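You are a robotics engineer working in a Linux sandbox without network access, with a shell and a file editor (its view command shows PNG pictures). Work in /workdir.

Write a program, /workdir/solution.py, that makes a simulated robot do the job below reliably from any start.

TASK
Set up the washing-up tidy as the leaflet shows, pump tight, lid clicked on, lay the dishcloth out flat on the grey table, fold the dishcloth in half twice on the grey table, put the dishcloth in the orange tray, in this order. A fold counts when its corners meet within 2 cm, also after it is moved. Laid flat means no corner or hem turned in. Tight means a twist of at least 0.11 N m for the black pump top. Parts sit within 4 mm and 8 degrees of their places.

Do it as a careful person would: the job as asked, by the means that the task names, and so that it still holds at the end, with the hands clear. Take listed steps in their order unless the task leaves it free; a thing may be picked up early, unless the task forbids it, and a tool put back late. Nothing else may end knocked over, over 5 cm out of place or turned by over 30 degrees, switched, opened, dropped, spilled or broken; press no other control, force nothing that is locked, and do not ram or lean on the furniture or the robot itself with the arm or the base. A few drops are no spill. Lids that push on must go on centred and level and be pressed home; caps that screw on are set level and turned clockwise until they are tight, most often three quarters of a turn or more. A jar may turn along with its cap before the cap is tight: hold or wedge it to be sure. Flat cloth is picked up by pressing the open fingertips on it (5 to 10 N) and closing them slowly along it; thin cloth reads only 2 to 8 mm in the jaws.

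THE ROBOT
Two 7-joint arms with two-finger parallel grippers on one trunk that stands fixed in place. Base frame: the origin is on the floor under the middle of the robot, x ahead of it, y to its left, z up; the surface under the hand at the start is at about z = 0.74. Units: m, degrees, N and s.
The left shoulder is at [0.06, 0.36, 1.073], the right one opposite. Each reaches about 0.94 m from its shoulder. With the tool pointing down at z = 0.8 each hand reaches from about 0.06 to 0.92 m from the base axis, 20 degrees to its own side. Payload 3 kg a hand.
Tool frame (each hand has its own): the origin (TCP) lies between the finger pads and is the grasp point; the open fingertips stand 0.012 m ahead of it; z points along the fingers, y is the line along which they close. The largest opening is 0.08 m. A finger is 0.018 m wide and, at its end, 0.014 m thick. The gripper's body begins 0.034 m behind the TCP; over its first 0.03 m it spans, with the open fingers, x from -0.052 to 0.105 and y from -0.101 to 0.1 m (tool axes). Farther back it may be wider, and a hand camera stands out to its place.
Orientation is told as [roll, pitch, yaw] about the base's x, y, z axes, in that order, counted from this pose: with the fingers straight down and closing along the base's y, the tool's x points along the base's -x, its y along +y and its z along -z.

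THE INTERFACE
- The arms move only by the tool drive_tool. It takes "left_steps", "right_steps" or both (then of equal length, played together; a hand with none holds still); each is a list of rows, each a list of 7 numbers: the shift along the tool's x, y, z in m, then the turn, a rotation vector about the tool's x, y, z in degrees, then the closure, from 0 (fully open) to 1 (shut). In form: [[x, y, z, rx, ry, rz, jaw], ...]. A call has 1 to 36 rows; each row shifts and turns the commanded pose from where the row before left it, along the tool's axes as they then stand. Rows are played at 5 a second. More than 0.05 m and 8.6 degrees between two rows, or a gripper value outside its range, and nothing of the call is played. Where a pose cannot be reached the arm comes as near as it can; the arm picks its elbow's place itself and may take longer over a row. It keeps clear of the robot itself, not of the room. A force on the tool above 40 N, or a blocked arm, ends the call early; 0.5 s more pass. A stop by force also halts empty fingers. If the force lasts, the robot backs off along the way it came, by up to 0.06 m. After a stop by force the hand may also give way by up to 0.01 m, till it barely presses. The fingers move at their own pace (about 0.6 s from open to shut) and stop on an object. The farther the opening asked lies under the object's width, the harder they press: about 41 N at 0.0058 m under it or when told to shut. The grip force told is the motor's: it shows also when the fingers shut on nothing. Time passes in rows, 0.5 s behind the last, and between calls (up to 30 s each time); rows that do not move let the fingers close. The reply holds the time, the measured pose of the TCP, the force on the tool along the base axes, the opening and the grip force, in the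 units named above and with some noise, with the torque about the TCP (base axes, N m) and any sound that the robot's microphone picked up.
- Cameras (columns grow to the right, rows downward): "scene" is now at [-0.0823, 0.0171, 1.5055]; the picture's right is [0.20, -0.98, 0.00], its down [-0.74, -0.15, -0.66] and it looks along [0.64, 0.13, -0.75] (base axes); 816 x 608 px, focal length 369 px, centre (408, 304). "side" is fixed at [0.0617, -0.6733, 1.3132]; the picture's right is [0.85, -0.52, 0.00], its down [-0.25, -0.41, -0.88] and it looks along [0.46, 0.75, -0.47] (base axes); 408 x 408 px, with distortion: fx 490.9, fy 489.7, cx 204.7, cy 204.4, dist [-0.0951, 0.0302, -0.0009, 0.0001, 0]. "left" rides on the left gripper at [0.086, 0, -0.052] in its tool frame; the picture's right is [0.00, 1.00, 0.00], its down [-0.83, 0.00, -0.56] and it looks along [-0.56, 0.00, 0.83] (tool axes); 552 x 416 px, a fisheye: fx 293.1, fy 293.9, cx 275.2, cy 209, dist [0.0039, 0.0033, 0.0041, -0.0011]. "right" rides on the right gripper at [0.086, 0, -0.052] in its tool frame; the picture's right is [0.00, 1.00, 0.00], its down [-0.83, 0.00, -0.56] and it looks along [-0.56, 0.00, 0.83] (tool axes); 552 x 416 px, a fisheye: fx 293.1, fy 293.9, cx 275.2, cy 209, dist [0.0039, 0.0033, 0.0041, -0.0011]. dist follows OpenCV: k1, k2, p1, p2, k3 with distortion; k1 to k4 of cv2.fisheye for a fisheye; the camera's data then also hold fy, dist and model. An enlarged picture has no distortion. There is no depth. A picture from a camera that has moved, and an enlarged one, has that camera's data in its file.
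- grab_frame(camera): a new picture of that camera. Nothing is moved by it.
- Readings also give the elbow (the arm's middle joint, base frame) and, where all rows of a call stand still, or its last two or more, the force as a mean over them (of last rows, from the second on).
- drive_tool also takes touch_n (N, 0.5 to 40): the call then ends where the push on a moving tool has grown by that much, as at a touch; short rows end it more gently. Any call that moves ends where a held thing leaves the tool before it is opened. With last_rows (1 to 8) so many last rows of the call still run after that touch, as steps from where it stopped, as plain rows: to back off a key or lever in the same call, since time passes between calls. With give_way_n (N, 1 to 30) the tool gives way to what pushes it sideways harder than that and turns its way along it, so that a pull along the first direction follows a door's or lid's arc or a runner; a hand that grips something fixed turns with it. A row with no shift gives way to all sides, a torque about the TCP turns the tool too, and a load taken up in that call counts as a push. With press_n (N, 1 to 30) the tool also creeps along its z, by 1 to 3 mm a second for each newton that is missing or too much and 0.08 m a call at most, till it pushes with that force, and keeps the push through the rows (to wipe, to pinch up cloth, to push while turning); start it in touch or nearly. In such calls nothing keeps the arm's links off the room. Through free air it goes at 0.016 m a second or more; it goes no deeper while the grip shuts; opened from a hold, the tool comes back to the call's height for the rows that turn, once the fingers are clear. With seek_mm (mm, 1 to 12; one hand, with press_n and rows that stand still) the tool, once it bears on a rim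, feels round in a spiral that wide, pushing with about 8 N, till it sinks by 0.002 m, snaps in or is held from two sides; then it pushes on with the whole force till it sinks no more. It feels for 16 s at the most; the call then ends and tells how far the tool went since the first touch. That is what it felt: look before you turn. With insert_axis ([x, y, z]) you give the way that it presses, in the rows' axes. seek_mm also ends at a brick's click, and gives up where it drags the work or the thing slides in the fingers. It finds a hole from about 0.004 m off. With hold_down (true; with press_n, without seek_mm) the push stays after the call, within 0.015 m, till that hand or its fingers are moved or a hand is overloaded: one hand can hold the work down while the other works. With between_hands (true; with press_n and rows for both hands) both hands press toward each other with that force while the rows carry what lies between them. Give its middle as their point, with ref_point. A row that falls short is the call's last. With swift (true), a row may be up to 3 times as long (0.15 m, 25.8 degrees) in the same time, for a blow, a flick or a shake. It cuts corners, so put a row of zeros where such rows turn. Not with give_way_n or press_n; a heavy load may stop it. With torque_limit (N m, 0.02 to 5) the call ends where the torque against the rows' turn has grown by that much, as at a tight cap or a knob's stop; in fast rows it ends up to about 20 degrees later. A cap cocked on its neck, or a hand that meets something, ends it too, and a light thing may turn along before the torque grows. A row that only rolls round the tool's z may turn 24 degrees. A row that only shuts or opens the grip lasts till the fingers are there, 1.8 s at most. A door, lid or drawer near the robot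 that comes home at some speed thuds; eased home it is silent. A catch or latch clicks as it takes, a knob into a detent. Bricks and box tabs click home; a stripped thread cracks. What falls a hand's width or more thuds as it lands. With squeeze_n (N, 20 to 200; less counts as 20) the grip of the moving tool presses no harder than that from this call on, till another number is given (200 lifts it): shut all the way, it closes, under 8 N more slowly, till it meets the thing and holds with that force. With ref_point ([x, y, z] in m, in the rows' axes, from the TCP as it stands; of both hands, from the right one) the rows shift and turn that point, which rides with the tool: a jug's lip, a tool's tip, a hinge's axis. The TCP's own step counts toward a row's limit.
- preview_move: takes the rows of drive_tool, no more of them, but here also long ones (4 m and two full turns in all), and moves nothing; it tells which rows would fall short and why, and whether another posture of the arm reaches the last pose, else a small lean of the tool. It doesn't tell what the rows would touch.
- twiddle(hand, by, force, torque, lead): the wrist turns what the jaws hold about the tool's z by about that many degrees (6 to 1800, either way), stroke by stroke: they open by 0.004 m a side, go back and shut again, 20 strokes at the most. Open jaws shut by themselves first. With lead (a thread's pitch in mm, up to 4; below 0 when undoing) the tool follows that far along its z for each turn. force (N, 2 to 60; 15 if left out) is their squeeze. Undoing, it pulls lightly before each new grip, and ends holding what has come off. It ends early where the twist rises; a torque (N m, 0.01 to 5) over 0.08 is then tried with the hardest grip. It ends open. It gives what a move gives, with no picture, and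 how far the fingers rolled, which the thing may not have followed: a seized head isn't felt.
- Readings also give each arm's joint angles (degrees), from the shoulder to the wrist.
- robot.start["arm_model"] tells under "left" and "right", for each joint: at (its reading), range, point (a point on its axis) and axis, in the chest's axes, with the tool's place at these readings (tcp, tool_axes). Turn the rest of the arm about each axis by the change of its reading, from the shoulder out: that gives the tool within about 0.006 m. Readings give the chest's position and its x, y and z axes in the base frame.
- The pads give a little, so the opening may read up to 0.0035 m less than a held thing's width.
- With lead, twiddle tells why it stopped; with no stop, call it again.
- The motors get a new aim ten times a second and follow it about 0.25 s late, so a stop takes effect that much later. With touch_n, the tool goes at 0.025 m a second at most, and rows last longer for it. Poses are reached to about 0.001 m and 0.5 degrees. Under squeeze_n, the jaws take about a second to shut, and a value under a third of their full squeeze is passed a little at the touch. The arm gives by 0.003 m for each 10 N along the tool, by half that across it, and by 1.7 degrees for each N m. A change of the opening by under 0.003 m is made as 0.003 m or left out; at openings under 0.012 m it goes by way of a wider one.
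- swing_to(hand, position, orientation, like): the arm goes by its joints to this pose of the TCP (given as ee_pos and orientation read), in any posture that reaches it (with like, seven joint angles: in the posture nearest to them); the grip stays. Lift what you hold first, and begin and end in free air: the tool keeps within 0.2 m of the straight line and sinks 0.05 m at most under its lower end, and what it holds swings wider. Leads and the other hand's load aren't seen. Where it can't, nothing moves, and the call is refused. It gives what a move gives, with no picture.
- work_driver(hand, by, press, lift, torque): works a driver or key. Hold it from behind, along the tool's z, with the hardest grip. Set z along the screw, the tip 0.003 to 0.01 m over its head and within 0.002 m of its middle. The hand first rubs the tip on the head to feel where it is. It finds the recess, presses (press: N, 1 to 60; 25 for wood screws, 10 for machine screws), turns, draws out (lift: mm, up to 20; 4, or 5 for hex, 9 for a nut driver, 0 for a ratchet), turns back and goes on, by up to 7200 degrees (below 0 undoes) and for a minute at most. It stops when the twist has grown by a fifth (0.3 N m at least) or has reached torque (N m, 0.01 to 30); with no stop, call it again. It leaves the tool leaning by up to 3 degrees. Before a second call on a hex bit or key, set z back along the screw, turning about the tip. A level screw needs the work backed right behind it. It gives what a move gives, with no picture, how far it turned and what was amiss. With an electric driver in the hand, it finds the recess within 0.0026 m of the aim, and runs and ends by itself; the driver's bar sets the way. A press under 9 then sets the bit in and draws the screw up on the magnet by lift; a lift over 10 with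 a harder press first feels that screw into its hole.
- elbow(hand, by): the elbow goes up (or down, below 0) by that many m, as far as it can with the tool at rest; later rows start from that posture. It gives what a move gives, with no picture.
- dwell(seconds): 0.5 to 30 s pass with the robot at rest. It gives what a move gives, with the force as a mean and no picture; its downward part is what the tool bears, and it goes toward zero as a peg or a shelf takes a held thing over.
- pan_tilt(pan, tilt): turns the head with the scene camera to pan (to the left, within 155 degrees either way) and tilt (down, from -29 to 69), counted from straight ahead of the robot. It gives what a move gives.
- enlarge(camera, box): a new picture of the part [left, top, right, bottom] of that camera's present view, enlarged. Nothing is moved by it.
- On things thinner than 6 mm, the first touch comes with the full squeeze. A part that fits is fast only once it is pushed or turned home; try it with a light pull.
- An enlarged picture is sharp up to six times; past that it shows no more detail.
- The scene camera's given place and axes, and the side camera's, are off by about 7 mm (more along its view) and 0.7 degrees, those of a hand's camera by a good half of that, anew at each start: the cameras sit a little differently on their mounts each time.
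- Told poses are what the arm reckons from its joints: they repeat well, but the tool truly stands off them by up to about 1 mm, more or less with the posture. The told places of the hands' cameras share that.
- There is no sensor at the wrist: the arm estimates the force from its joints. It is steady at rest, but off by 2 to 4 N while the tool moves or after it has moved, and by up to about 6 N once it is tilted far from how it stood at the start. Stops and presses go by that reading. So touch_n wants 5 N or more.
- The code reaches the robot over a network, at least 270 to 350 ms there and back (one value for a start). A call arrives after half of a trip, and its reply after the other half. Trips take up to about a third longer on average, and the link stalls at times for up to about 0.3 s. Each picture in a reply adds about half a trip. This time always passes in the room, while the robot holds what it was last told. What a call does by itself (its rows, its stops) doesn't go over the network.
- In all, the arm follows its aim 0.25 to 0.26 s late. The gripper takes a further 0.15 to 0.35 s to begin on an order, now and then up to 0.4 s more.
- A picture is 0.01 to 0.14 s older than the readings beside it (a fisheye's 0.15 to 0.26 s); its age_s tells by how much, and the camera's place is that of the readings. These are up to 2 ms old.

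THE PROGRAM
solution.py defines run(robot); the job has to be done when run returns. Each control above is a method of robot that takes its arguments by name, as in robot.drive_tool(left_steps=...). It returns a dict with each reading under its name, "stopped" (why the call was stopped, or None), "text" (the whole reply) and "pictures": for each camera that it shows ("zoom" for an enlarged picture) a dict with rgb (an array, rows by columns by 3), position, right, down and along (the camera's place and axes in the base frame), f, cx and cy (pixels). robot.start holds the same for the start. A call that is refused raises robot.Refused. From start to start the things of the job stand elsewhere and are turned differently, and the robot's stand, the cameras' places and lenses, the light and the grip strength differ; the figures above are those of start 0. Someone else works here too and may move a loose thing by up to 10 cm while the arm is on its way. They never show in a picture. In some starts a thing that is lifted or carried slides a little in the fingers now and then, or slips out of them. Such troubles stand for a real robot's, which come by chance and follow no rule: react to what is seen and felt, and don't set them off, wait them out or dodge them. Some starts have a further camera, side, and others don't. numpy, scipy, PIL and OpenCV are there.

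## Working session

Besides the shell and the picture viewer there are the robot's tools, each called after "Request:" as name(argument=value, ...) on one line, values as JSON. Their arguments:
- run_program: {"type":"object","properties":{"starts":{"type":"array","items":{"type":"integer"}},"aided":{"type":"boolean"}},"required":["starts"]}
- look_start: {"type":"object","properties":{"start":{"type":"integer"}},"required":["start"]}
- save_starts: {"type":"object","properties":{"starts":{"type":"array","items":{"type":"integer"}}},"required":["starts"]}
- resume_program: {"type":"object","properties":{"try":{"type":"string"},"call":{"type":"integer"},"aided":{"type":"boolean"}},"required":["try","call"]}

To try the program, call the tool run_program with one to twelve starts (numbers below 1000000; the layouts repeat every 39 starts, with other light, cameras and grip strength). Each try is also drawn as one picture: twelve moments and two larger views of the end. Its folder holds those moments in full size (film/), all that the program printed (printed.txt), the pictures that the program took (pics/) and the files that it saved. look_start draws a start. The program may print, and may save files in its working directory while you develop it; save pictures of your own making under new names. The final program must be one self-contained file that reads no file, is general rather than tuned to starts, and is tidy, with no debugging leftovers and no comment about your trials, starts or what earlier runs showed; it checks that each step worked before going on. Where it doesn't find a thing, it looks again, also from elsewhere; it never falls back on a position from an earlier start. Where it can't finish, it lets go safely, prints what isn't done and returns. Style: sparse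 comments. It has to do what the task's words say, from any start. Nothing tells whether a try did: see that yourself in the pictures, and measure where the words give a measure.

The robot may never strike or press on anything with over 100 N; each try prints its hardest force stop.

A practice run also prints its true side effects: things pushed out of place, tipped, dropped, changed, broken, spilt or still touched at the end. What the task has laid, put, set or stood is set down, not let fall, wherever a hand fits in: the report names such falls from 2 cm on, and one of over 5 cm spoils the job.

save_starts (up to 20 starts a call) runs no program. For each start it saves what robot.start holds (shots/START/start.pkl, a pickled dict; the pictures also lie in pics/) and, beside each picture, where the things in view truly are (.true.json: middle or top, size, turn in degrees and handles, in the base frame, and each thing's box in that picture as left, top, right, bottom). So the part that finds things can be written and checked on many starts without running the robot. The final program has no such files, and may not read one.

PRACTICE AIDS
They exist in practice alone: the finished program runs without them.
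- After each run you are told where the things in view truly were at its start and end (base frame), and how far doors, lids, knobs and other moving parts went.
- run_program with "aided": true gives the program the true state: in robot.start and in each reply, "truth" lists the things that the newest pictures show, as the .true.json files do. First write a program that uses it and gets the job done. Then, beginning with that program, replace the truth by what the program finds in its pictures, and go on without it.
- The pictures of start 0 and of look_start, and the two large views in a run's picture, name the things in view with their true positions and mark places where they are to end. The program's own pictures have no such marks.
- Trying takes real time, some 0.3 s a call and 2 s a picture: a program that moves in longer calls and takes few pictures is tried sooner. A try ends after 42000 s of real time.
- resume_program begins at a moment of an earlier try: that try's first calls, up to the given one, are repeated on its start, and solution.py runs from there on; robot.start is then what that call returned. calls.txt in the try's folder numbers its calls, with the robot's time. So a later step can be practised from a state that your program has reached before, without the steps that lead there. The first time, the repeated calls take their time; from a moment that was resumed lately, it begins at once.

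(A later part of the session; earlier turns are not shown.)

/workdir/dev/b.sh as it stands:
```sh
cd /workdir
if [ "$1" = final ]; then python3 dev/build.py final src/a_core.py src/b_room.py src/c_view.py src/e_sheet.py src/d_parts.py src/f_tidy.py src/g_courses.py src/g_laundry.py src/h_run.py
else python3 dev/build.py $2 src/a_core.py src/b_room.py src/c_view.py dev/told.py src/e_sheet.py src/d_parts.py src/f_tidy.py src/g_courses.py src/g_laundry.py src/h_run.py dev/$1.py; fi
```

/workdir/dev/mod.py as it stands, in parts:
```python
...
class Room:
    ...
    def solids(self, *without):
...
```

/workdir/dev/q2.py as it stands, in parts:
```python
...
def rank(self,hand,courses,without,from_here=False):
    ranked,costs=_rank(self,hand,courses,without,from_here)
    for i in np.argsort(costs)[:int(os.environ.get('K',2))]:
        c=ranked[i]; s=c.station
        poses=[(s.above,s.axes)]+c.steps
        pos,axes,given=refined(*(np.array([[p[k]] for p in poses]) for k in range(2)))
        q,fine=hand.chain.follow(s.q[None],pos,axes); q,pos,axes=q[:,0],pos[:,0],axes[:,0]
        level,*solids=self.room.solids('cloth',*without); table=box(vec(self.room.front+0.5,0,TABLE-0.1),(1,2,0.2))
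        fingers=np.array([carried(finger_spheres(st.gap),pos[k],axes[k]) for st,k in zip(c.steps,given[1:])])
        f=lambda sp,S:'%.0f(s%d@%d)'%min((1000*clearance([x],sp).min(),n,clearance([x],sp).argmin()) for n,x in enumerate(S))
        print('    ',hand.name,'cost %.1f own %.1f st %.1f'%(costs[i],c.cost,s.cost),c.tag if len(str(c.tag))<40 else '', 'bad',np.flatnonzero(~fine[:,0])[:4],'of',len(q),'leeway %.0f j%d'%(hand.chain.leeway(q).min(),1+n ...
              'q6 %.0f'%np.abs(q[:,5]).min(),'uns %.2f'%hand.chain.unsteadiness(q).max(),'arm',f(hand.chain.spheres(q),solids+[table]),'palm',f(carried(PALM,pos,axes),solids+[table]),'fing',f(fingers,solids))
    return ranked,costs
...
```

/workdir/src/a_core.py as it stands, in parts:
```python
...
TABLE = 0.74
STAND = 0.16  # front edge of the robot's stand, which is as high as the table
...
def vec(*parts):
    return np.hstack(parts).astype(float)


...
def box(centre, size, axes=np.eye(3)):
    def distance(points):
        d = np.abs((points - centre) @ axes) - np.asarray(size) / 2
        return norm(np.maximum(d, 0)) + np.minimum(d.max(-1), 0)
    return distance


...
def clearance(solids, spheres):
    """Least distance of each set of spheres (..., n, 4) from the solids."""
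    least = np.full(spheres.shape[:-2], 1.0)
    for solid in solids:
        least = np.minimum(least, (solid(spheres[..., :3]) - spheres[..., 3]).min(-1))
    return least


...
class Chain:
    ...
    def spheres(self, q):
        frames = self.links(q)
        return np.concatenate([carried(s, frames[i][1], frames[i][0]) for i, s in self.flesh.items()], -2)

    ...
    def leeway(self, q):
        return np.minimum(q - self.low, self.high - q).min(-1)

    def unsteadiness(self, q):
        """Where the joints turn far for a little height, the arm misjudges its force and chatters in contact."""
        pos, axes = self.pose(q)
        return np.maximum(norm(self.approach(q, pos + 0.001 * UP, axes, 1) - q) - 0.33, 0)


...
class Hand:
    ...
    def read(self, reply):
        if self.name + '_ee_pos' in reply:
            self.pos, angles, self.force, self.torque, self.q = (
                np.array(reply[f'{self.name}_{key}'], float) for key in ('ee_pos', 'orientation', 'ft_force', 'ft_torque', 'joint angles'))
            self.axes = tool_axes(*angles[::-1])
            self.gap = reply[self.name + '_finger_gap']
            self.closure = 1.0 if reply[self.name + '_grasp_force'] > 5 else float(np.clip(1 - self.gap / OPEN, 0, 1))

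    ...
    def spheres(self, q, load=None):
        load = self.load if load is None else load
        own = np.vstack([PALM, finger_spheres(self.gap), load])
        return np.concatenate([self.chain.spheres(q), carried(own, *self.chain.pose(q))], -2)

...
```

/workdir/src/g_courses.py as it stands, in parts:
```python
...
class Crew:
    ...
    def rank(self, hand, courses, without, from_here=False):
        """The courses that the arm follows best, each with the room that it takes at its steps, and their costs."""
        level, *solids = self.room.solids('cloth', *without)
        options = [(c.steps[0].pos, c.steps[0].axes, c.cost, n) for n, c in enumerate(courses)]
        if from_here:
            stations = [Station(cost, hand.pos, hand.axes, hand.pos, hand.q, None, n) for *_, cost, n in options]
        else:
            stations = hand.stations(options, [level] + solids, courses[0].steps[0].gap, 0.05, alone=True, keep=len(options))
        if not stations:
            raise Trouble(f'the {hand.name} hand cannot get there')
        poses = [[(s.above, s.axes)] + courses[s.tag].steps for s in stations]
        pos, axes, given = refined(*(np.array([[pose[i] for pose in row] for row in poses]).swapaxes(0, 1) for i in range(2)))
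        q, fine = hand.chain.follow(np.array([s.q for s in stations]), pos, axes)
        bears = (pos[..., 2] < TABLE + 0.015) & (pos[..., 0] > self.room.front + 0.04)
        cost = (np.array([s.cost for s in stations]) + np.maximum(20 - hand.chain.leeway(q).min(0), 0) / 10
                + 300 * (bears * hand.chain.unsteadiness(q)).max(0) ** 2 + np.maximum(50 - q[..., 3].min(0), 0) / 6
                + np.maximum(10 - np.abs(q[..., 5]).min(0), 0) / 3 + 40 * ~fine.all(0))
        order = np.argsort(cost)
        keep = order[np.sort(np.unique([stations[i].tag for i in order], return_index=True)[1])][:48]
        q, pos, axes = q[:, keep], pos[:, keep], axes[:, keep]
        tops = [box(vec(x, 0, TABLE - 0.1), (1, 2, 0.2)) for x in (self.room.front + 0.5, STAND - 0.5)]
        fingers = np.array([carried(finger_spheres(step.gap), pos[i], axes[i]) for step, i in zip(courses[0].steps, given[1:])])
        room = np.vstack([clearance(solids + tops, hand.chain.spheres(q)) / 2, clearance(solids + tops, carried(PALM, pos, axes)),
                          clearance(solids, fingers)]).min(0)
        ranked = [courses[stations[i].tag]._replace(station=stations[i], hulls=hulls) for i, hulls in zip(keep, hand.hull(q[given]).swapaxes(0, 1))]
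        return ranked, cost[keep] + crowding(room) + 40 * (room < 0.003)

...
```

View /workdir/shots/20/pics/000_scene.png

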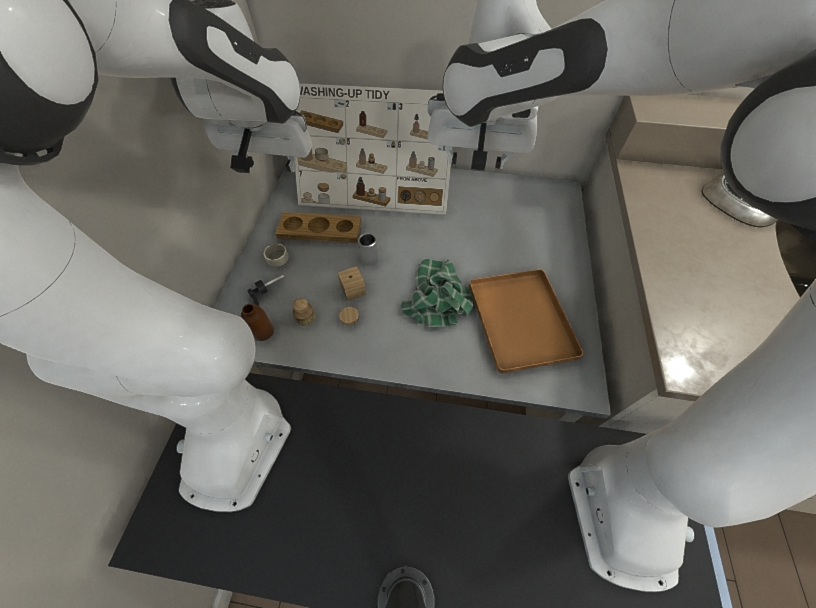

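```bash
cd /workdir/dev; K=30 python3 q2.py 20 2>&1 | cut -c1-200 | awk '/offer off \[ 0/{f=1} f' | head -62
```

```text
   offer off [ 0. -0.] y 0 true - seen [[-180.0, -112.0, -740.0], [-180.0, 162.0, -740.0]]
     left cost 45.0 own 1.3 st 1.8 (-90, (25, 14), 25) bad [] of 35 leeway 18 j4 q6 36 uns 0.00 arm 14(s0@18) palm -14(s4@32) fing 44(s4@19)
     left cost 45.4 own 1.7 st 2.2 (-90, (25, 25), 25) bad [] of 35 leeway 18 j4 q6 36 uns 0.00 arm 23(s0@17) palm -15(s4@32) fing 43(s4@19)
     left cost 45.5 own 0.8 st 1.8 (-90, (17, 6), 25) bad [] of 35 leeway 13 j4 q6 28 uns 0.07 arm -4(s0@18) palm -13(s4@32) fing 45(s4@19)
     left cost 45.8 own 1.1 st 2.2 (-90, (17, 17), 25) bad [] of 35 leeway 13 j4 q6 28 uns 0.07 arm 4(s0@17) palm -14(s4@32) fing 44(s4@19)
     left cost 45.9 own 2.6 st 3.1 (-90, (25, 14), 12) bad [] of 35 leeway 18 j4 q6 36 uns 0.00 arm 14(s0@18) palm 1(s4@32) fing 51(s4@19)
     left cost 46.5 own 3.8 st 4.3 (-90, (25, 14), 0) bad [] of 35 leeway 18 j4 q6 35 uns 0.00 arm 14(s0@18) palm 17(s4@32) fing 52(s4@19)
     left cost 46.6 own 0.4 st 2.5 (-90, (9, -2), 25) bad [] of 35 leeway 9 j4 q6 21 uns 0.26 arm -24(s0@18) palm -13(s4@32) fing 45(s4@19)
     left cost 46.7 own 3.0 st 3.5 (-90, (25, 25), 12) bad [] of 35 leeway 18 j4 q6 36 uns 0.00 arm 23(s0@17) palm -1(s4@32) fing 51(s4@19)
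     left cost 46.8 own 2.1 st 3.1 (-90, (17, 6), 12) bad [] of 35 leeway 13 j4 q6 28 uns 0.07 arm -4(s0@18) palm 2(s4@32) fing 51(s4@19)
     left cost 46.8 own 4.2 st 4.7 (-90, (25, 25), 0) bad [] of 35 leeway 18 j4 q6 36 uns 0.00 arm 23(s0@17) palm 14(s4@32) fing 52(s4@19)
     left cost 46.8 own 0.6 st 2.7 (-90, (9, 9), 25) bad [] of 35 leeway 9 j4 q6 21 uns 0.26 arm -16(s0@17) palm -13(s4@32) fing 44(s4@19)
     left cost 46.9 own 2.4 st 3.5 (-90, (17, 17), 12) bad [] of 35 leeway 13 j4 q6 28 uns 0.07 arm 4(s0@17) palm 1(s4@32) fing 51(s4@19)
     left cost 47.5 own 3.6 st 4.7 (-90, (17, 17), 0) bad [] of 35 leeway 13 j4 q6 28 uns 0.07 arm 4(s0@17) palm 16(s4@32) fing 52(s4@19)
     left cost 47.9 own 1.7 st 3.8 (-90, (9, -2), 12) bad [] of 35 leeway 9 j4 q6 21 uns 0.26 arm -24(s0@18) palm 3(s4@32) fing 51(s4@19)
     left cost 48.0 own 3.3 st 4.3 (-90, (17, 6), 0) bad [] of 35 leeway 13 j4 q6 27 uns 0.07 arm -4(s0@18) palm 18(s4@32) fing 52(s4@19)
     left cost 48.1 own 1.9 st 4.0 (-90, (9, 9), 12) bad [] of 35 leeway 9 j4 q6 21 uns 0.26 arm -16(s0@17) palm 2(s4@32) fing 51(s4@19)
     left cost 49.1 own 2.9 st 5.0 (-90, (9, -2), 0) bad [] of 35 leeway 9 j4 q6 20 uns 0.26 arm -24(s0@18) palm 19(s4@32) fing 52(s4@19)
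     left cost 49.3 own 3.1 st 5.2 (-90, (9, 9), 0) bad [] of 35 leeway 9 j4 q6 21 uns 0.26 arm -16(s0@17) palm 18(s4@32) fing 52(s4@19)
     left cost 50.8 own 3.6 st 6.2 (90, (17, 17), 0) bad [] of 35 leeway 5 j7 q6 37 uns 1.13 arm -77(s0@17) palm 16(s4@32) fing 52(s4@19)
     left cost 87.8 own 0.0 st 3.0 (-90, (0, 0), 25) bad [11] of 35 leeway 3 j4 q6 10 uns 0.59 arm -51(s0@17) palm -13(s4@32) fing 45(s4@19)
     left cost 88.1 own 0.4 st 3.4 (-90, (0, -11), 25) bad [11] of 35 leeway 3 j4 q6 10 uns 0.59 arm -59(s0@18) palm -13(s4@32) fing 44(s4@19)
     left cost 89.1 own 1.3 st 4.3 (-90, (0, 0), 12) bad [11] of 35 leeway 3 j4 q6 10 uns 0.59 arm -51(s0@17) palm 3(s4@32) fing 51(s4@19)
     left cost 89.2 own 0.8 st 3.4 (90, (17, 6), 25) bad [27 28 29 30] of 35 leeway -9 j7 q6 37 uns 1.13 arm -93(s0@19) palm -13(s4@32) fing 45(s4@19)
     left cost 89.4 own 1.7 st 4.7 (-90, (0, -11), 12) bad [11] of 35 leeway 3 j4 q6 10 uns 0.59 arm -59(s0@18) palm 2(s4@32) fing 51(s4@19)
     left cost 89.5 own 1.1 st 3.7 (90, (17, 17), 25) bad [28 29 30 31] of 35 leeway -7 j7 q6 37 uns 1.13 arm -77(s0@17) palm -14(s4@32) fing 44(s4@19)
     left cost 89.5 own 0.0 st 3.8 (90, (0, 0), 25) bad [ 1 29 30 31] of 35 leeway -7 j7 q6 12 uns 1.59 arm -131(s0@18) palm -13(s4@32) fing 45(s4@19)
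     left cost 89.8 own 2.1 st 4.7 (90, (17, 6), 12) bad [30 31 32 33] of 35 leeway -2 j7 q6 37 uns 1.13 arm -93(s0@19) palm 2(s4@32) fing 51(s4@19)
     left cost 89.9 own 0.4 st 4.1 (90, (9, -2), 25) bad [ 1 28 29 30] of 35 leeway -8 j7 q6 23 uns 1.16 arm -122(s0@19) palm -13(s4@32) fing 45(s4@19)
     left cost 89.9 own 0.6 st 4.3 (90, (9, 9), 25) bad [ 1 29 30 31] of 35 leeway -6 j7 q6 23 uns 1.16 arm -104(s0@17) palm -13(s4@32) fing 44(s4@19)
     left cost 90.0 own 2.4 st 5.0 (90, (17, 17), 12) bad [31 32 33 34] of 35 leeway 1 j7 q6 37 uns 1.13 arm -77(s0@17) palm 1(s4@32) fing 51(s4@19)
     right cost 6.0 own 0.8 st 3.3 (90, (-17, -6), 25) bad [] of 35 leeway 5 j4 q6 27 uns 0.21 arm 87(s4@32) palm 7(s19@31) fing 29(s19@19)
     right cost 6.3 own 1.1 st 3.6 (90, (-17, -17), 25) bad [] of 35 leeway 5 j4 q6 27 uns 0.21 arm 72(s4@32) palm 14(s20@31) fing 31(s19@19)
     right cost 7.3 own 2.1 st 4.6 (90, (-17, -6), 12) bad [] of 35 leeway 5 j4 q6 27 uns 0.21 arm 93(s20@4) palm 24(s19@31) fing 35(s19@19)
     right cost 7.6 own 2.4 st 4.9 (90, (-17, -17), 12) bad [] of 35 leeway 5 j4 q6 27 uns 0.21 arm 93(s20@4) palm 29(s19@31) fing 36(s19@19)
     right cost 8.5 own 3.3 st 5.8 (90, (-17, -6), 0) bad [] of 35 leeway 5 j4 q6 24 uns 0.21 arm 93(s20@4) palm 30(s20@4) fing 38(s19@19)
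     right cost 8.8 own 3.6 st 6.1 (90, (-17, -17), 0) bad [] of 35 leeway 5 j4 q6 27 uns 0.21 arm 93(s20@4) palm 30(s20@4) fing 37(s19@19)
     right cost 45.7 own 1.3 st 2.7 (90, (-25, -14), 25) bad [] of 35 leeway 10 j4 q6 34 uns 0.06 arm 76(s4@32) palm 13(s19@31) fing 30(s19@19)
     right cost 46.0 own 1.7 st 3.1 (90, (-25, -25), 25) bad [] of 35 leeway 10 j4 q6 34 uns 0.06 arm 64(s4@32) palm 10(s20@31) fing 32(s19@19)
     right cost 47.0 own 2.6 st 4.0 (90, (-25, -14), 12) bad [] of 35 leeway 10 j4 q6 34 uns 0.06 arm 86(s20@4) palm 26(s20@3) fing 36(s19@19)
     right cost 47.3 own 3.0 st 4.4 (90, (-25, -25), 12) bad [] of 35 leeway 10 j4 q6 34 uns 0.06 arm 86(s20@4) palm 26(s20@3) fing 36(s19@19)
     right cost 48.2 own 3.8 st 5.2 (90, (-25, -14), 0) bad [] of 35 leeway 10 j4 q6 31 uns 0.06 arm 86(s20@4) palm 26(s20@3) fing 38(s19@19)
     right cost 48.5 own 4.2 st 5.6 (90, (-25, -25), 0) bad [] of 35 leeway 10 j4 q6 34 uns 0.06 arm 86(s20@4) palm 26(s20@3) fing 37(s19@19)
     right cost 50.5 own 0.6 st 6.7 (-90, (-9, -9), 25) bad [1 2 3 4] of 35 leeway -10 j1 q6 27 uns 1.84 arm 83(s4@32) palm 10(s19@31) fing 29(s19@19)
     right cost 50.5 own 0.6 st 6.7 (90, (-9, -9), 25) bad [1 2 3 4] of 35 leeway -10 j1 q6 27 uns 1.86 arm 83(s4@32) palm 10(s19@31) fing 29(s19@19)
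     right cost 51.0 own 1.1 st 3.8 (-90, (-17, -17), 25) bad [12 13 14 15] of 35 leeway -40 j7 q6 27 uns 0.21 arm 73(s4@32) palm 14(s20@31) fing 31(s19@19)
     right cost 51.4 own 0.8 st 6.5 (-90, (-17, -6), 25) bad [1 2 3 4] of 35 leeway -17 j1 q6 37 uns 1.24 arm 87(s4@32) palm 7(s19@31) fing 29(s19@19)
     right cost 51.4 own 2.4 st 5.1 (-90, (-17, -17), 12) bad [12 13 14 15] of 35 leeway -31 j7 q6 27 uns 0.21 arm 93(s20@4) palm 21(s20@3) fing 36(s19@19)
     right cost 51.4 own 4.2 st 8.0 (-90, (-25, -25), 0) bad [] of 35 leeway 5 j7 q6 40 uns 0.80 arm 86(s20@4) palm 6(s20@3) fing 37(s19@19)
     right cost 51.5 own 1.7 st 7.8 (-90, (-9, 2), 12) bad [1 2 3 4] of 35 leeway -10 j1 q6 27 uns 1.84 arm 98(s20@4) palm 21(s19@31) fing 33(s19@19)
     right cost 51.5 own 1.7 st 7.8 (90, (-9, 2), 12) bad [1 2 3 4] of 35 leeway -10 j1 q6 27 uns 1.86 arm 98(s20@4) palm 21(s19@31) fing 33(s19@19)
     right cost 51.7 own 3.6 st 6.3 (-90, (-17, -17), 0) bad [12 13 14 15] of 35 leeway -22 j7 q6 27 uns 0.21 arm 93(s20@4) palm 21(s20@3) fing 37(s19@19)
     right cost 51.8 own 1.9 st 8.0 (-90, (-9, -9), 12) bad [1 2 3 4] of 35 leeway -10 j1 q6 27 uns 1.84 arm 98(s20@4) palm 26(s19@31) fing 35(s19@19)
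     right cost 51.8 own 1.9 st 8.0 (90, (-9, -9), 12) bad [1 2 3 4] of 35 leeway -10 j1 q6 27 uns 1.86 arm 98(s20@4) palm 26(s19@31) fing 35(s19@19)
     right cost 52.2 own 2.1 st 4.8 (-90, (-17, -6), 12) bad [12 13 14 15] of 35 leeway -43 j7 q6 27 uns 0.21 arm 93(s20@4) palm 21(s20@3) fing 35(s19@19)
     right cost 52.6 own 3.3 st 6.0 (-90, (-17, -6), 0) bad [12 13 14 15] of 35 leeway -34 j7 q6 24 uns 0.21 arm 93(s20@4) palm 21(s20@3) fing 38(s19@19)
     right cost 52.7 own 2.9 st 9.0 (-90, (-9, 2), 0) bad [1 2 3 4] of 35 leeway -10 j1 q6 27 uns 1.84 arm 90(s2@31) palm 33(s20@4) fing 38(s19@19)
     right cost 52.7 own 2.9 st 9.0 (90, (-9, 2), 0) bad [1 2 3 4] of 35 leeway -10 j1 q6 27 uns 1.86 arm 90(s2@31) palm 33(s20@4) fing 38(s19@19)
     right cost 53.0 own 3.1 st 9.2 (-90, (-9, -9), 0) bad [1 2 3 4] of 35 leeway -10 j1 q6 27 uns 1.84 arm 98(s20@4) palm 33(s20@4) fing 38(s19@19)
     right cost 53.0 own 3.1 st 9.2 (90, (-9, -9), 0) bad [1 2 3 4] of 35 leeway -10 j1 q6 27 uns 1.86 arm 98(s20@4) palm 33(s20@4) fing 38(s19@19)
     right cost 55.0 own 1.9 st 5.6 (-90, (9, 9), 12) bad [11 13 14 15] of 35 leeway -40 j6 q6 2 uns 0.83 arm 57(s2@31) palm 18(s19@31) fing 32(s19@19)
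   PLAN both 94.0 (-90, (25, 14), 25) (90, (-17, -6), 25) apart -0.085
```

```bash
cd /workdir; sed -n 140,467p src/a_core.py
```

```text
    balls(lattice([0], [-0.075, 0.075], [-0.13]), 0.026)])
HULL = np.vstack([PALM[PALM[:, 3] > 0.02], balls(lattice([0], [-0.035, 0, 0.035], [-0.012]), 0.025), balls((-0.038, 0, -0.062), 0.019)])


# ---------------------------------------------------------------- kinematics

class Chain:
    """Kinematics of one arm, for many postures at once (angles in degrees)."""

    def __init__(self, model, chest, chest_axes, side):
        frame = np.array(chest_axes, float).T
        self.at = np.array(model['at'], float)
        self.low, self.high = np.array(model['range'], float).T
        self.points = np.array(model['point']) @ frame.T + chest
        self.axes = unit(np.array(model['axis']) @ frame.T)
        self.tcp = frame @ model['tcp'] + chest
        self.tool = Rotation.from_matrix(frame @ np.array(model['tool_axes']).T).as_matrix()
        shoulder, _, upper, elbow, wrist, _, last = self.points
        ahead = self.axes[4] * np.sign(self.axes[4] @ (wrist - elbow))
        inward = -side * self.axes[5]
        self.flesh = {
            2: np.vstack([balls(np.linspace(shoulder, upper, 4)[1:], 0.075), balls(elbow + side * 0.05 * self.axes[3], 0.066)]),
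            3: np.vstack([balls(elbow - side * 0.05 * self.axes[3], 0.066), balls(wrist - 0.37 * ahead, 0.07)]),
            4: np.vstack([balls([wrist - d * ahead for d in (0.3, 0.24)], 0.064),
                          balls([wrist - d * ahead + s * inward for d, s in ((0.18, 0.04), (0.12, 0.07), (0.06, 0.08))], 0.052),
                          balls(wrist + 0.07 * inward, 0.061)]),
            5: np.vstack([balls(np.linspace(wrist, last - 0.145 * self.tool[:, 2], 3), 0.054), balls(last - 0.045 * self.tool[:, 2], 0.05)])}

    def links(self, q):
        turn, shift, frames = np.eye(3), np.zeros(3), []
        for i in range(7):
            a = np.radians(q[..., i] - self.at[i])[..., None, None]
            k = np.cross(np.eye(3), self.axes[i])
            step = np.eye(3) + np.sin(a) * k + (1 - np.cos(a)) * (k @ k)
            shift = shift + apply(turn, self.points[i] - step @ self.points[i])
            turn = turn @ step
            frames.append((turn, shift))
        return frames

    def pose(self, q):
        turn, shift = self.links(q)[-1]
        return turn @ self.tcp + shift, turn @ self.tool

    def spheres(self, q):
        frames = self.links(q)
        return np.concatenate([carried(s, frames[i][1], frames[i][0]) for i, s in self.flesh.items()], -2)

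    def approach(self, q, pos, axes, rounds, swivel=None):
        """Least joint motion toward the pose; with swivel, the elbow goes that far out of the arm's upright plane."""
        for _ in range(rounds):
            frames = self.links(q)
            points = np.stack([turn @ p + shift for (turn, shift), p in zip(frames, self.points)], -2)
            hinges = np.stack([turn @ a for (turn, _), a in zip(frames, self.axes)], -2)
            turn, shift = frames[-1]
            now = turn @ self.tcp + shift
            twist = 0.5 * np.cross(turn @ self.tool, axes, axis=-2).sum(-1)
            error = np.concatenate([pos - now, 0.3 * twist], -1)
            slope = np.concatenate([np.cross(hinges, now[..., None, :] - points), 0.3 * hinges], -1)
            if swivel is not None:
                across = unit(np.cross(UP, points[..., 4, :] - self.points[0]))
                out = ((points[..., 3, :] - self.points[0]) * across).sum(-1)
                lever = (np.cross(hinges, points[..., 3:4, :] - points) * across[..., None, :]).sum(-1) * (np.arange(7) < 3)
                error = np.concatenate([error, 0.3 * (swivel - out)[..., None]], -1)
                slope = np.concatenate([slope, 0.3 * lever[..., None]], -1)
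            damped = np.swapaxes(slope, -1, -2) @ slope + 2e-5 * np.eye(error.shape[-1])
            step = np.degrees(slope @ np.linalg.solve(damped, error[..., None]))[..., 0]
            q = q + step / np.maximum(np.abs(step).max(-1, keepdims=True) / 25, 1)
        return q

    def solve(self, pos, axes, swivel):
        wrist = pos - 0.207 * axes[..., 2] - self.points[0]
        q = np.zeros(pos.shape[:-1] + (7,)) + [0, 0, 0, 120, 0, 60, 0]
        q[..., 0] = bearing(wrist) * self.axes[0, 2]
        q[..., 1] = np.interp(norm(wrist[..., :2]), [0.3, 0.55, 0.8], [-35, 5, 65])
        q[..., 3] = np.interp(norm(wrist), [0.3, 0.55, 0.8], [165, 125, 45])
        for _ in range(2):
            turn, _ = self.links(q)[-1]
            now = turn @ self.tool
            rest = np.swapaxes(now, -1, -2) @ axes
            roll = np.degrees(np.arctan2(rest[..., 1, 0] - rest[..., 0, 1], rest[..., 0, 0] + rest[..., 1, 1]))
            q[..., 6] += roll * np.sign(self.axes[6] @ self.tool[:, 2])
            q = self.approach(q, pos, axes, 9, swivel)
        # Of the two shoulder postures with the same elbow, take the one whose upper arm is not rolled over.
        q[..., :3] = np.where(np.abs(wrap(q[..., 2:3])) > 100, q[..., :3] * (1, -1, 1) + (180, 0, 180), q[..., :3])
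        middle = (self.low + self.high) / 2
        return self.approach(middle + wrap(q - middle), pos, axes, 3)

    def follow(self, q, positions, axes):
        """Postures along a path (first index), and for each step whether the arm gets there in comfort."""
        path = []
        for p, a in zip(positions, axes):
            q = self.approach(q, p, a, 3)
            path.append(q)
        path = np.array(path)
        p, a = self.pose(path)
        reached = (norm(p - positions) < 0.001) & (np.abs(a - axes).max((-1, -2)) < 0.01)
        return path, reached & (self.leeway(path) > 3) & (path[..., 3] > 30)

    def leeway(self, q):
        return np.minimum(q - self.low, self.high - q).min(-1)

    def unsteadiness(self, q):
        """Where the joints turn far for a little height, the arm misjudges its force and chatters in contact."""
        pos, axes = self.pose(q)
        return np.maximum(norm(self.approach(q, pos + 0.001 * UP, axes, 1) - q) - 0.33, 0)


# ---------------------------------------------------------------- the robot

Pose = namedtuple('Pose', 'pos axes')
Station = namedtuple('Station', 'cost pos axes above q room tag')


class Hand:
    def __init__(self, body, name, side):
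        start = body.robot.start
        self.body, self.name, self.side = body, name, side
        self.chain = Chain(start['arm_model'][name], np.array(start['chest position']), start['chest axes'], side)
        self.load = np.zeros((0, 4))
        self.read(start)
        self.aim = Pose(self.pos, self.axes)
        self.jaw = self.closure

    def read(self, reply):
        if self.name + '_ee_pos' in reply:
            self.pos, angles, self.force, self.torque, self.q = (
                np.array(reply[f'{self.name}_{key}'], float) for key in ('ee_pos', 'orientation', 'ft_force', 'ft_torque', 'joint angles'))
            self.axes = tool_axes(*angles[::-1])
            self.gap = reply[self.name + '_finger_gap']
            self.closure = 1.0 if reply[self.name + '_grasp_force'] > 5 else float(np.clip(1 - self.gap / OPEN, 0, 1))

    @property
    def other(self):
        return self.body.right if self.side > 0 else self.body.left

    def spheres(self, q, load=None):
        load = self.load if load is None else load
        own = np.vstack([PALM, finger_spheres(self.gap), load])
        return np.concatenate([self.chain.spheres(q), carried(own, *self.chain.pose(q))], -2)

    def hull(self, q):
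        return np.concatenate([self.chain.spheres(q), carried(HULL, *self.chain.pose(q))], -2)

    def bulk(self):
        return cluster(self.hull(self.q))

    def stations(self, options, solids, gap, rise, margin=0.003, load=None, near=(), alone=False, keep=40):
        """Ranks tool poses (pos, axes, cost, tag) that can be reached straight down from `rise` above.

        The solids in `near` only have to clear the palm and the arm.
        """
        if not options:
            return []
        pos, axes, cost = (np.array([o[i] for o in options], float) for i in range(3))
        fingers = finger_spheres(gap) if load is None else np.vstack([finger_spheres(gap), load])
        solids, near, mate = list(solids), list(near), [] if alone else [self.other.bulk()]
        room = clearance(solids + near, carried(PALM, pos, axes))
        for share in (0, 0.15, 0.4, 1):
            ok = room > margin
            lifted = pos[ok] + share * rise * UP
            room[ok] = np.minimum(room[ok], clearance(solids, carried(fingers, lifted, axes[ok])))
            if share:
                room[ok] = np.minimum(room[ok], clearance(solids + near, carried(PALM, lifted, axes[ok])))
        wrist = norm(pos - 0.207 * axes[..., 2] - self.chain.points[0])
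        usable = np.flatnonzero((room > margin) & (wrist < 0.81))
        order = usable[np.argsort((cost + crowding(room))[usable])]
        found = []
        for first in range(0, len(order), keep):
            swivels = -self.side * np.array([0, 0.07, 0.15, -0.07])
            index = np.repeat(order[first:first + keep], len(swivels))
            swivel = np.tile(swivels, len(index) // len(swivels))
            heights = np.linspace(0, rise, 2 + int(rise / 0.03))[:, None, None] * UP
            q = self.chain.solve(pos[index], axes[index], swivel)
            path, fine = self.chain.follow(q, pos[index] + heights, np.broadcast_to(axes[index], (len(heights),) + axes[index].shape))
            arm_room = clearance(solids + near + mate, self.chain.spheres(path)).min(0)
            hand_room = clearance(mate, carried(PALM, pos[index] + heights, axes[index])).min(0)
            strain = (np.maximum(15 - self.chain.leeway(path).min(0), 0) / 10 + np.maximum(12 - path[..., 5].min(0), 0) / 6
                      + np.maximum(45 - path[..., 3].min(0), 0) / 15 + np.abs(path[-1] - self.q).max(-1) / 300 + (q[:, 2] / 90) ** 2
                      + 6 * self.chain.unsteadiness(q))
            total = cost[index] + crowding(room[index]) + crowding(np.minimum(arm_room, hand_room) / 2) + strain
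            for k in np.flatnonzero(fine.all(0) & (arm_room > margin + 0.003) & (hand_room > 0.01)):
                i = index[k]
                found.append(Station(total[k], pos[i], axes[i], pos[i] + rise * UP, path[-1, k], room[i], options[i][3]))
            if len(found) > 5:
                break
        return sorted(found, key=lambda s: s.cost)

    def swing_room(self, start, end, solids, level):
        """Clearance of a move by the joints, or -1 if it strays or tips what is held."""
        q = np.linspace(start, end, 3 + int(np.abs(end - start).max() / 4))
        pos, axes = self.chain.pose(q)
        line = np.linspace(pos[0], pos[-1], 20)
        stray = norm(pos[:, None] - line).min(1).max() > 0.17 or pos[:, 2].min() < min(pos[0, 2], pos[-1, 2]) - 0.04
        if stray or (level and (axes[:, 2] @ axes[0, 2]).min() < np.cos(np.radians(level))):
            return -1
        room = clearance(solids, self.spheres(q))
        needed = np.minimum(np.minimum(room[0] + 0.002 * np.arange(len(q)), room[-1] + 0.002 * np.arange(len(q))[::-1]) - 0.003, 0.025)
        return (room - needed).min()

    def route(self, goal, solids, level, detour):
        solids = list(solids) + [self.other.bulk()]
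        if not detour and self.swing_room(self.q, goal, solids, level) > 0:
            return [goal]
        (start_pos, start_axes), end_pos = self.chain.pose(self.q), self.chain.pose(goal)[0]
        random = np.random.default_rng(detour)
        for attempt in range(13 * detour, 60):
            count = 1 + attempt % 3
            shares = (np.arange(count) + random.uniform(0.2, 0.8, count) if attempt > 2 else np.arange(count) + 0.5) / count
            q = self.q + shares[:, None] * (goal - self.q)
            pos = start_pos + shares[:, None] * (end_pos - start_pos)
            pos = pos + [0, -0.03 * self.side, 0.03] + random.uniform(-1, 1, (count, 3)) * min(0.004 * attempt, 0.12) + 0.002 * attempt * UP
            axes = self.chain.pose(q)[1]
            if level:
                lean = np.cross(apply(axes, start_axes[2]), UP)
                axes = spin(np.degrees(np.arcsin(np.clip(norm(lean), 0, 1)))[:, None] * unit(lean)) @ axes
            q = self.chain.approach(q, pos, axes, 8)
            stops = [self.q, *q, goal]
            free = self.chain.leeway(q).min() > 3 and clearance(solids, self.spheres(q)).min() > 0.02
            if free and all(self.swing_room(a, b, solids, level) > 0 for a, b in zip(stops, stops[1:])):
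                return stops[1:]
        return None

    def swing(self, stations, solids, level=None):
        """Goes above the first of the stations to which there is a free way."""
        queue = [(station, 0) for station in stations[:8]]
        for station, detour in queue:
            route = self.route(station.q, solids, level, detour)
            if route is None:
                continue
            try:
                for q in route:
                    pos, axes = (station.above, station.axes) if q is route[-1] else self.chain.pose(q)
                    angles = Rotation.from_matrix(axes * [-1, 1, -1]).as_euler('xyz', degrees=True)
                    reply = self.body.call('swing_to', hand=self.name, position=pos.tolist(), orientation=angles.tolist(), like=q.tolist())
                    self.aim = Pose(self.pos, self.axes) if reply['stopped'] else Pose(pos, axes)
                    if reply['stopped']:
                        raise Trouble(f'the {self.name} arm was stopped: {reply["stopped"]}')
                return station
            except self.body.robot.Refused:
                log('   REFUSED', sys.exc_info()[1])  #DEV
                queue.append((station, detour + 1))
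        raise Trouble(f'there is no free way for the {self.name} arm')

    def go_home(self, solids, busy=()):
        """Goes to the side, and higher up if the other arm is to pass close by."""
        places = [vec(0.4, 0.36 if self.side > 0 else -0.48, z) for z in (1.1, 1.3)]
        hindrance = lambda q: 300 * max(0.04 - clearance(busy, self.hull(q)), 0)
        if norm(self.pos - places).min() > 0.03 or hindrance(self.q):
            options = [(pos, tool_axes(yaw), abs(yaw) / 50 + 3 * n, None) for n, pos in enumerate(places) for yaw in (0, -20, 20)]
            self.swing(sorted(self.stations(options, solids, self.gap, 0.0), key=lambda s: s.cost + hindrance(s.q)), solids)
            if busy and self.pos[2] > 1.2: log('   PARKED HIGH', self.name, 'room %.3f' % clearance(busy, self.hull(self.q)))  #DEV

    def park(self, solids, busy=()):
        try:
            self.go_home(solids, busy)
        except Trouble:
            self.other.go_home(solids)
            self.go_home(solids, busy)

    def rows(self, poses):
        rows = []
        for pos, axes, jaw in poses:
            rows.append([*((pos - self.aim.pos) @ self.aim.axes).tolist(), *spin_of(self.aim.axes.T @ axes).tolist(), float(jaw)])
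            self.aim, self.jaw = Pose(pos, axes), float(jaw)
        return rows

    def resync(self, stopped, pressed):
        """Rows count from the commanded pose, which stops and presses shift."""
        if stopped:
            self.aim = Pose(self.pos, self.axes)
            if abs(self.closure - self.jaw) > 0.05:
                self.jaw = self.closure
        elif pressed:
            self.aim = Pose(self.pos - GIVE * self.force[2] * UP, self.aim.axes)
        elif norm(self.force) < 7 and (norm(self.aim.pos - self.pos) > 0.005 or norm(spin_of(self.aim.axes @ self.axes.T)) > 1.5):
            self.aim = Pose(self.pos, self.axes)

    def path(self, pos=None, axes=None, step=0.03, turn=7.0, count=1, start=None):
        start = start or self.aim
        shift = np.zeros(3) if pos is None else pos - start[0]
        rotvec = np.zeros(3) if axes is None else spin_of(axes @ start[1].T)
        count = int(max(count, np.ceil(norm(shift) / step), np.ceil(norm(rotvec) / turn)))
        return [(start[0] + s * shift, spin(s * rotvec) @ start[1], self.jaw) for s in np.arange(1, count + 1) / count]

    def move(self, pos=None, axes=None, step=0.03, turn=7.0, count=1, **options):
        return self.body.play({self: self.path(pos, axes, step, turn, count)}, **options)

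    def set_gap(self, gap, **options):
        self.jaw = float(np.clip(1 - gap / OPEN, 0, 1))
        return self.move(**options)

    def press(self, force, rows, **options):
        return self.move(count=rows, press_n=force, insert_axis=(-UP @ self.axes).tolist(), **options)


def crowding(room):
    return 3 * np.exp(-np.maximum(room, 0) / 0.007)


class Body:
    def __init__(self, robot):
        self.robot = robot
        self.left, self.right = Hand(self, 'left', 1), Hand(self, 'right', -1)
        self.heard = ''

    def call(self, control, **arguments):
        reply = getattr(self.robot, control)(**arguments)
        self.left.read(reply)
        self.right.read(reply)
        self.heard += str(reply.get('heard') or '')
        trace(self, control, arguments, reply)  #DEV
        return reply

    def play(self, paths, **options):
        rows = {hand.name + '_steps': hand.rows(poses) for hand, poses in paths.items()}
        for first in range(0, len(next(iter(rows.values()))), 36):
            try:
                reply = self.call('drive_tool', **{key: r[first:first + 36] for key, r in rows.items()}, **options)
            except self.robot.Refused as refusal:
                for hand in paths:
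                    hand.resync(True, False)
                raise Trouble(f'a move was refused: {refusal}')
            reply['stopped'] = reply['stopped'] or next((key for key in reply if 'out of reach' in key), None)
            if reply['stopped']:
                break
        for hand in paths:
            hand.resync(reply['stopped'], 'press_n' in options)
        return reply
```

```bash
cd /workdir; python3 - <<'E'
import re
p='src/g_courses.py'; s=open(p).read()
old="""        cost = (np.array([s.cost for s in stations]) + np.maximum(20 - hand.chain.leeway(q).min(0), 0) / 10
                + 300 * (bears * hand.chain.unsteadiness(q)).max(0) ** 2 + np.maximum(50 - q[..., 3].min(0), 0) / 6
                + np.maximum(10 - np.abs(q[..., 5]).min(0), 0) / 3 + 40 * ~fine.all(0))
        order = np.argsort(cost)
"""
new="""        cost = (np.array([s.cost for s in stations]) + np.maximum(20 - hand.chain.leeway(q).min(0), 0) / 10
                + 300 * (bears * hand.chain.unsteadiness(q)).max(0) ** 2 + np.maximum(50 - q[..., 3].min(0), 0) / 6
                + np.maximum(10 - np.abs(q[..., 5]).min(0), 0) / 3 + 40 * ~fine.all(0))
        order = np.argsort(cost + 40 * (clearance(solids[:1], hand.chain.spheres(q)).min(0) < 0.01))
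"""
assert old in s
s=s.replace(old,new); open(p,'w').write(s)
p='dev/q2.py'; s=open(p).read()
s=s.replace("table=box(vec(self.room.front+0.5,0,TABLE-0.1),(1,2,0.2))","table=box(vec(self.room.front+0.5,0,TABLE-0.1),(1,2,0.2)); stand=box(vec(STAND-0.5,0,TABLE-0.1),(1,2,0.2))").replace("solids+[table]","solids+[table,stand]")
open(p,'w').write(s)
E
sh dev/b.sh r_mix mod >/dev/null; cd dev; K=14 python3 q2.py 20 2>&1 | cut -c1-200 | awk '/offer off \[ 0/{f=1} f' | head -30
```

```text
   offer off [ 0. -0.] y 0 true - seen [[-180.0, -112.0, -740.0], [-180.0, 162.0, -740.0]]
     left cost 45.0 own 1.3 st 1.8 (-90, (25, 14), 25) bad [] of 35 leeway 18 j4 q6 36 uns 0.00 arm 14(s0@18) palm -14(s4@32) fing 44(s4@19)
     left cost 45.4 own 1.7 st 2.2 (-90, (25, 25), 25) bad [] of 35 leeway 18 j4 q6 36 uns 0.00 arm 23(s0@17) palm -15(s4@32) fing 43(s4@19)
     left cost 45.5 own 0.8 st 1.8 (-90, (17, 6), 25) bad [] of 35 leeway 13 j4 q6 28 uns 0.07 arm -4(s0@18) palm -13(s4@32) fing 45(s4@19)
     left cost 45.8 own 1.1 st 2.2 (-90, (17, 17), 25) bad [] of 35 leeway 13 j4 q6 28 uns 0.07 arm 4(s0@17) palm -14(s4@32) fing 44(s4@19)
     left cost 45.9 own 2.6 st 3.1 (-90, (25, 14), 12) bad [] of 35 leeway 18 j4 q6 36 uns 0.00 arm 14(s0@18) palm 1(s4@32) fing 51(s4@19)
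     left cost 46.5 own 3.8 st 4.3 (-90, (25, 14), 0) bad [] of 35 leeway 18 j4 q6 35 uns 0.00 arm 14(s0@18) palm 3(s21@3) fing 52(s4@19)
     left cost 46.6 own 0.4 st 2.5 (-90, (9, -2), 25) bad [] of 35 leeway 9 j4 q6 21 uns 0.26 arm -24(s0@18) palm -13(s4@32) fing 45(s4@19)
     left cost 46.7 own 3.0 st 3.5 (-90, (25, 25), 12) bad [] of 35 leeway 18 j4 q6 36 uns 0.00 arm 23(s0@17) palm -1(s4@32) fing 51(s4@19)
     left cost 46.8 own 2.1 st 3.1 (-90, (17, 6), 12) bad [] of 35 leeway 13 j4 q6 28 uns 0.07 arm -4(s0@18) palm 2(s4@32) fing 51(s4@19)
     left cost 46.8 own 4.2 st 4.7 (-90, (25, 25), 0) bad [] of 35 leeway 18 j4 q6 36 uns 0.00 arm 23(s0@17) palm 3(s21@3) fing 52(s4@19)
     left cost 46.8 own 0.6 st 2.7 (-90, (9, 9), 25) bad [] of 35 leeway 9 j4 q6 21 uns 0.26 arm -16(s0@17) palm -13(s4@32) fing 44(s4@19)
     left cost 46.9 own 2.4 st 3.5 (-90, (17, 17), 12) bad [] of 35 leeway 13 j4 q6 28 uns 0.07 arm 4(s0@17) palm 1(s4@32) fing 51(s4@19)
     left cost 47.5 own 3.6 st 4.7 (-90, (17, 17), 0) bad [] of 35 leeway 13 j4 q6 28 uns 0.07 arm 4(s0@17) palm 6(s21@3) fing 52(s4@19)
     left cost 47.9 own 1.7 st 3.8 (-90, (9, -2), 12) bad [] of 35 leeway 9 j4 q6 21 uns 0.26 arm -24(s0@18) palm 3(s4@32) fing 51(s4@19)
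     right cost 6.0 own 0.8 st 3.3 (90, (-17, -6), 25) bad [] of 35 leeway 5 j4 q6 27 uns 0.21 arm 87(s4@32) palm 6(s21@3) fing 29(s19@19)
     right cost 6.3 own 1.1 st 3.6 (90, (-17, -17), 25) bad [] of 35 leeway 5 j4 q6 27 uns 0.21 arm 72(s4@32) palm 6(s21@3) fing 31(s19@19)
     right cost 7.3 own 2.1 st 4.6 (90, (-17, -6), 12) bad [] of 35 leeway 5 j4 q6 27 uns 0.21 arm 92(s21@3) palm 6(s21@3) fing 35(s19@19)
     right cost 7.6 own 2.4 st 4.9 (90, (-17, -17), 12) bad [] of 35 leeway 5 j4 q6 27 uns 0.21 arm 92(s21@3) palm 6(s21@3) fing 36(s19@19)
     right cost 8.5 own 3.3 st 5.8 (90, (-17, -6), 0) bad [] of 35 leeway 5 j4 q6 24 uns 0.21 arm 92(s21@3) palm 6(s21@3) fing 38(s19@19)
     right cost 8.8 own 3.6 st 6.1 (90, (-17, -17), 0) bad [] of 35 leeway 5 j4 q6 27 uns 0.21 arm 92(s21@3) palm 6(s21@3) fing 37(s19@19)
     right cost 45.7 own 1.3 st 2.7 (90, (-25, -14), 25) bad [] of 35 leeway 10 j4 q6 34 uns 0.06 arm 76(s4@32) palm 3(s21@3) fing 30(s19@19)
     right cost 46.0 own 1.7 st 3.1 (90, (-25, -25), 25) bad [] of 35 leeway 10 j4 q6 34 uns 0.06 arm 64(s4@32) palm 3(s21@3) fing 32(s19@19)
     right cost 47.0 own 2.6 st 4.0 (90, (-25, -14), 12) bad [] of 35 leeway 10 j4 q6 34 uns 0.06 arm 86(s21@3) palm 3(s21@3) fing 36(s19@19)
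     right cost 47.3 own 3.0 st 4.4 (90, (-25, -25), 12) bad [] of 35 leeway 10 j4 q6 34 uns 0.06 arm 86(s21@3) palm 3(s21@3) fing 36(s19@19)
     right cost 48.2 own 3.8 st 5.2 (90, (-25, -14), 0) bad [] of 35 leeway 10 j4 q6 31 uns 0.06 arm 86(s21@3) palm 3(s21@3) fing 38(s19@19)
     right cost 48.5 own 4.2 st 5.6 (90, (-25, -25), 0) bad [] of 35 leeway 10 j4 q6 34 uns 0.06 arm 86(s21@3) palm 3(s21@3) fing 37(s19@19)
     right cost 50.5 own 0.6 st 6.7 (-90, (-9, -9), 25) bad [1 2 3 4] of 35 leeway -10 j1 q6 27 uns 1.84 arm 83(s4@32) palm 9(s21@3) fing 29(s19@19)
     right cost 50.5 own 0.6 st 6.7 (90, (-9, -9), 25) bad [1 2 3 4] of 35 leeway -10 j1 q6 27 uns 1.86 arm 83(s4@32) palm 9(s21@3) fing 29(s19@19)
   PLAN both 60.6 (-90, (-17, -17), 0) (90, (-17, -6), 25) apart 0.058
```

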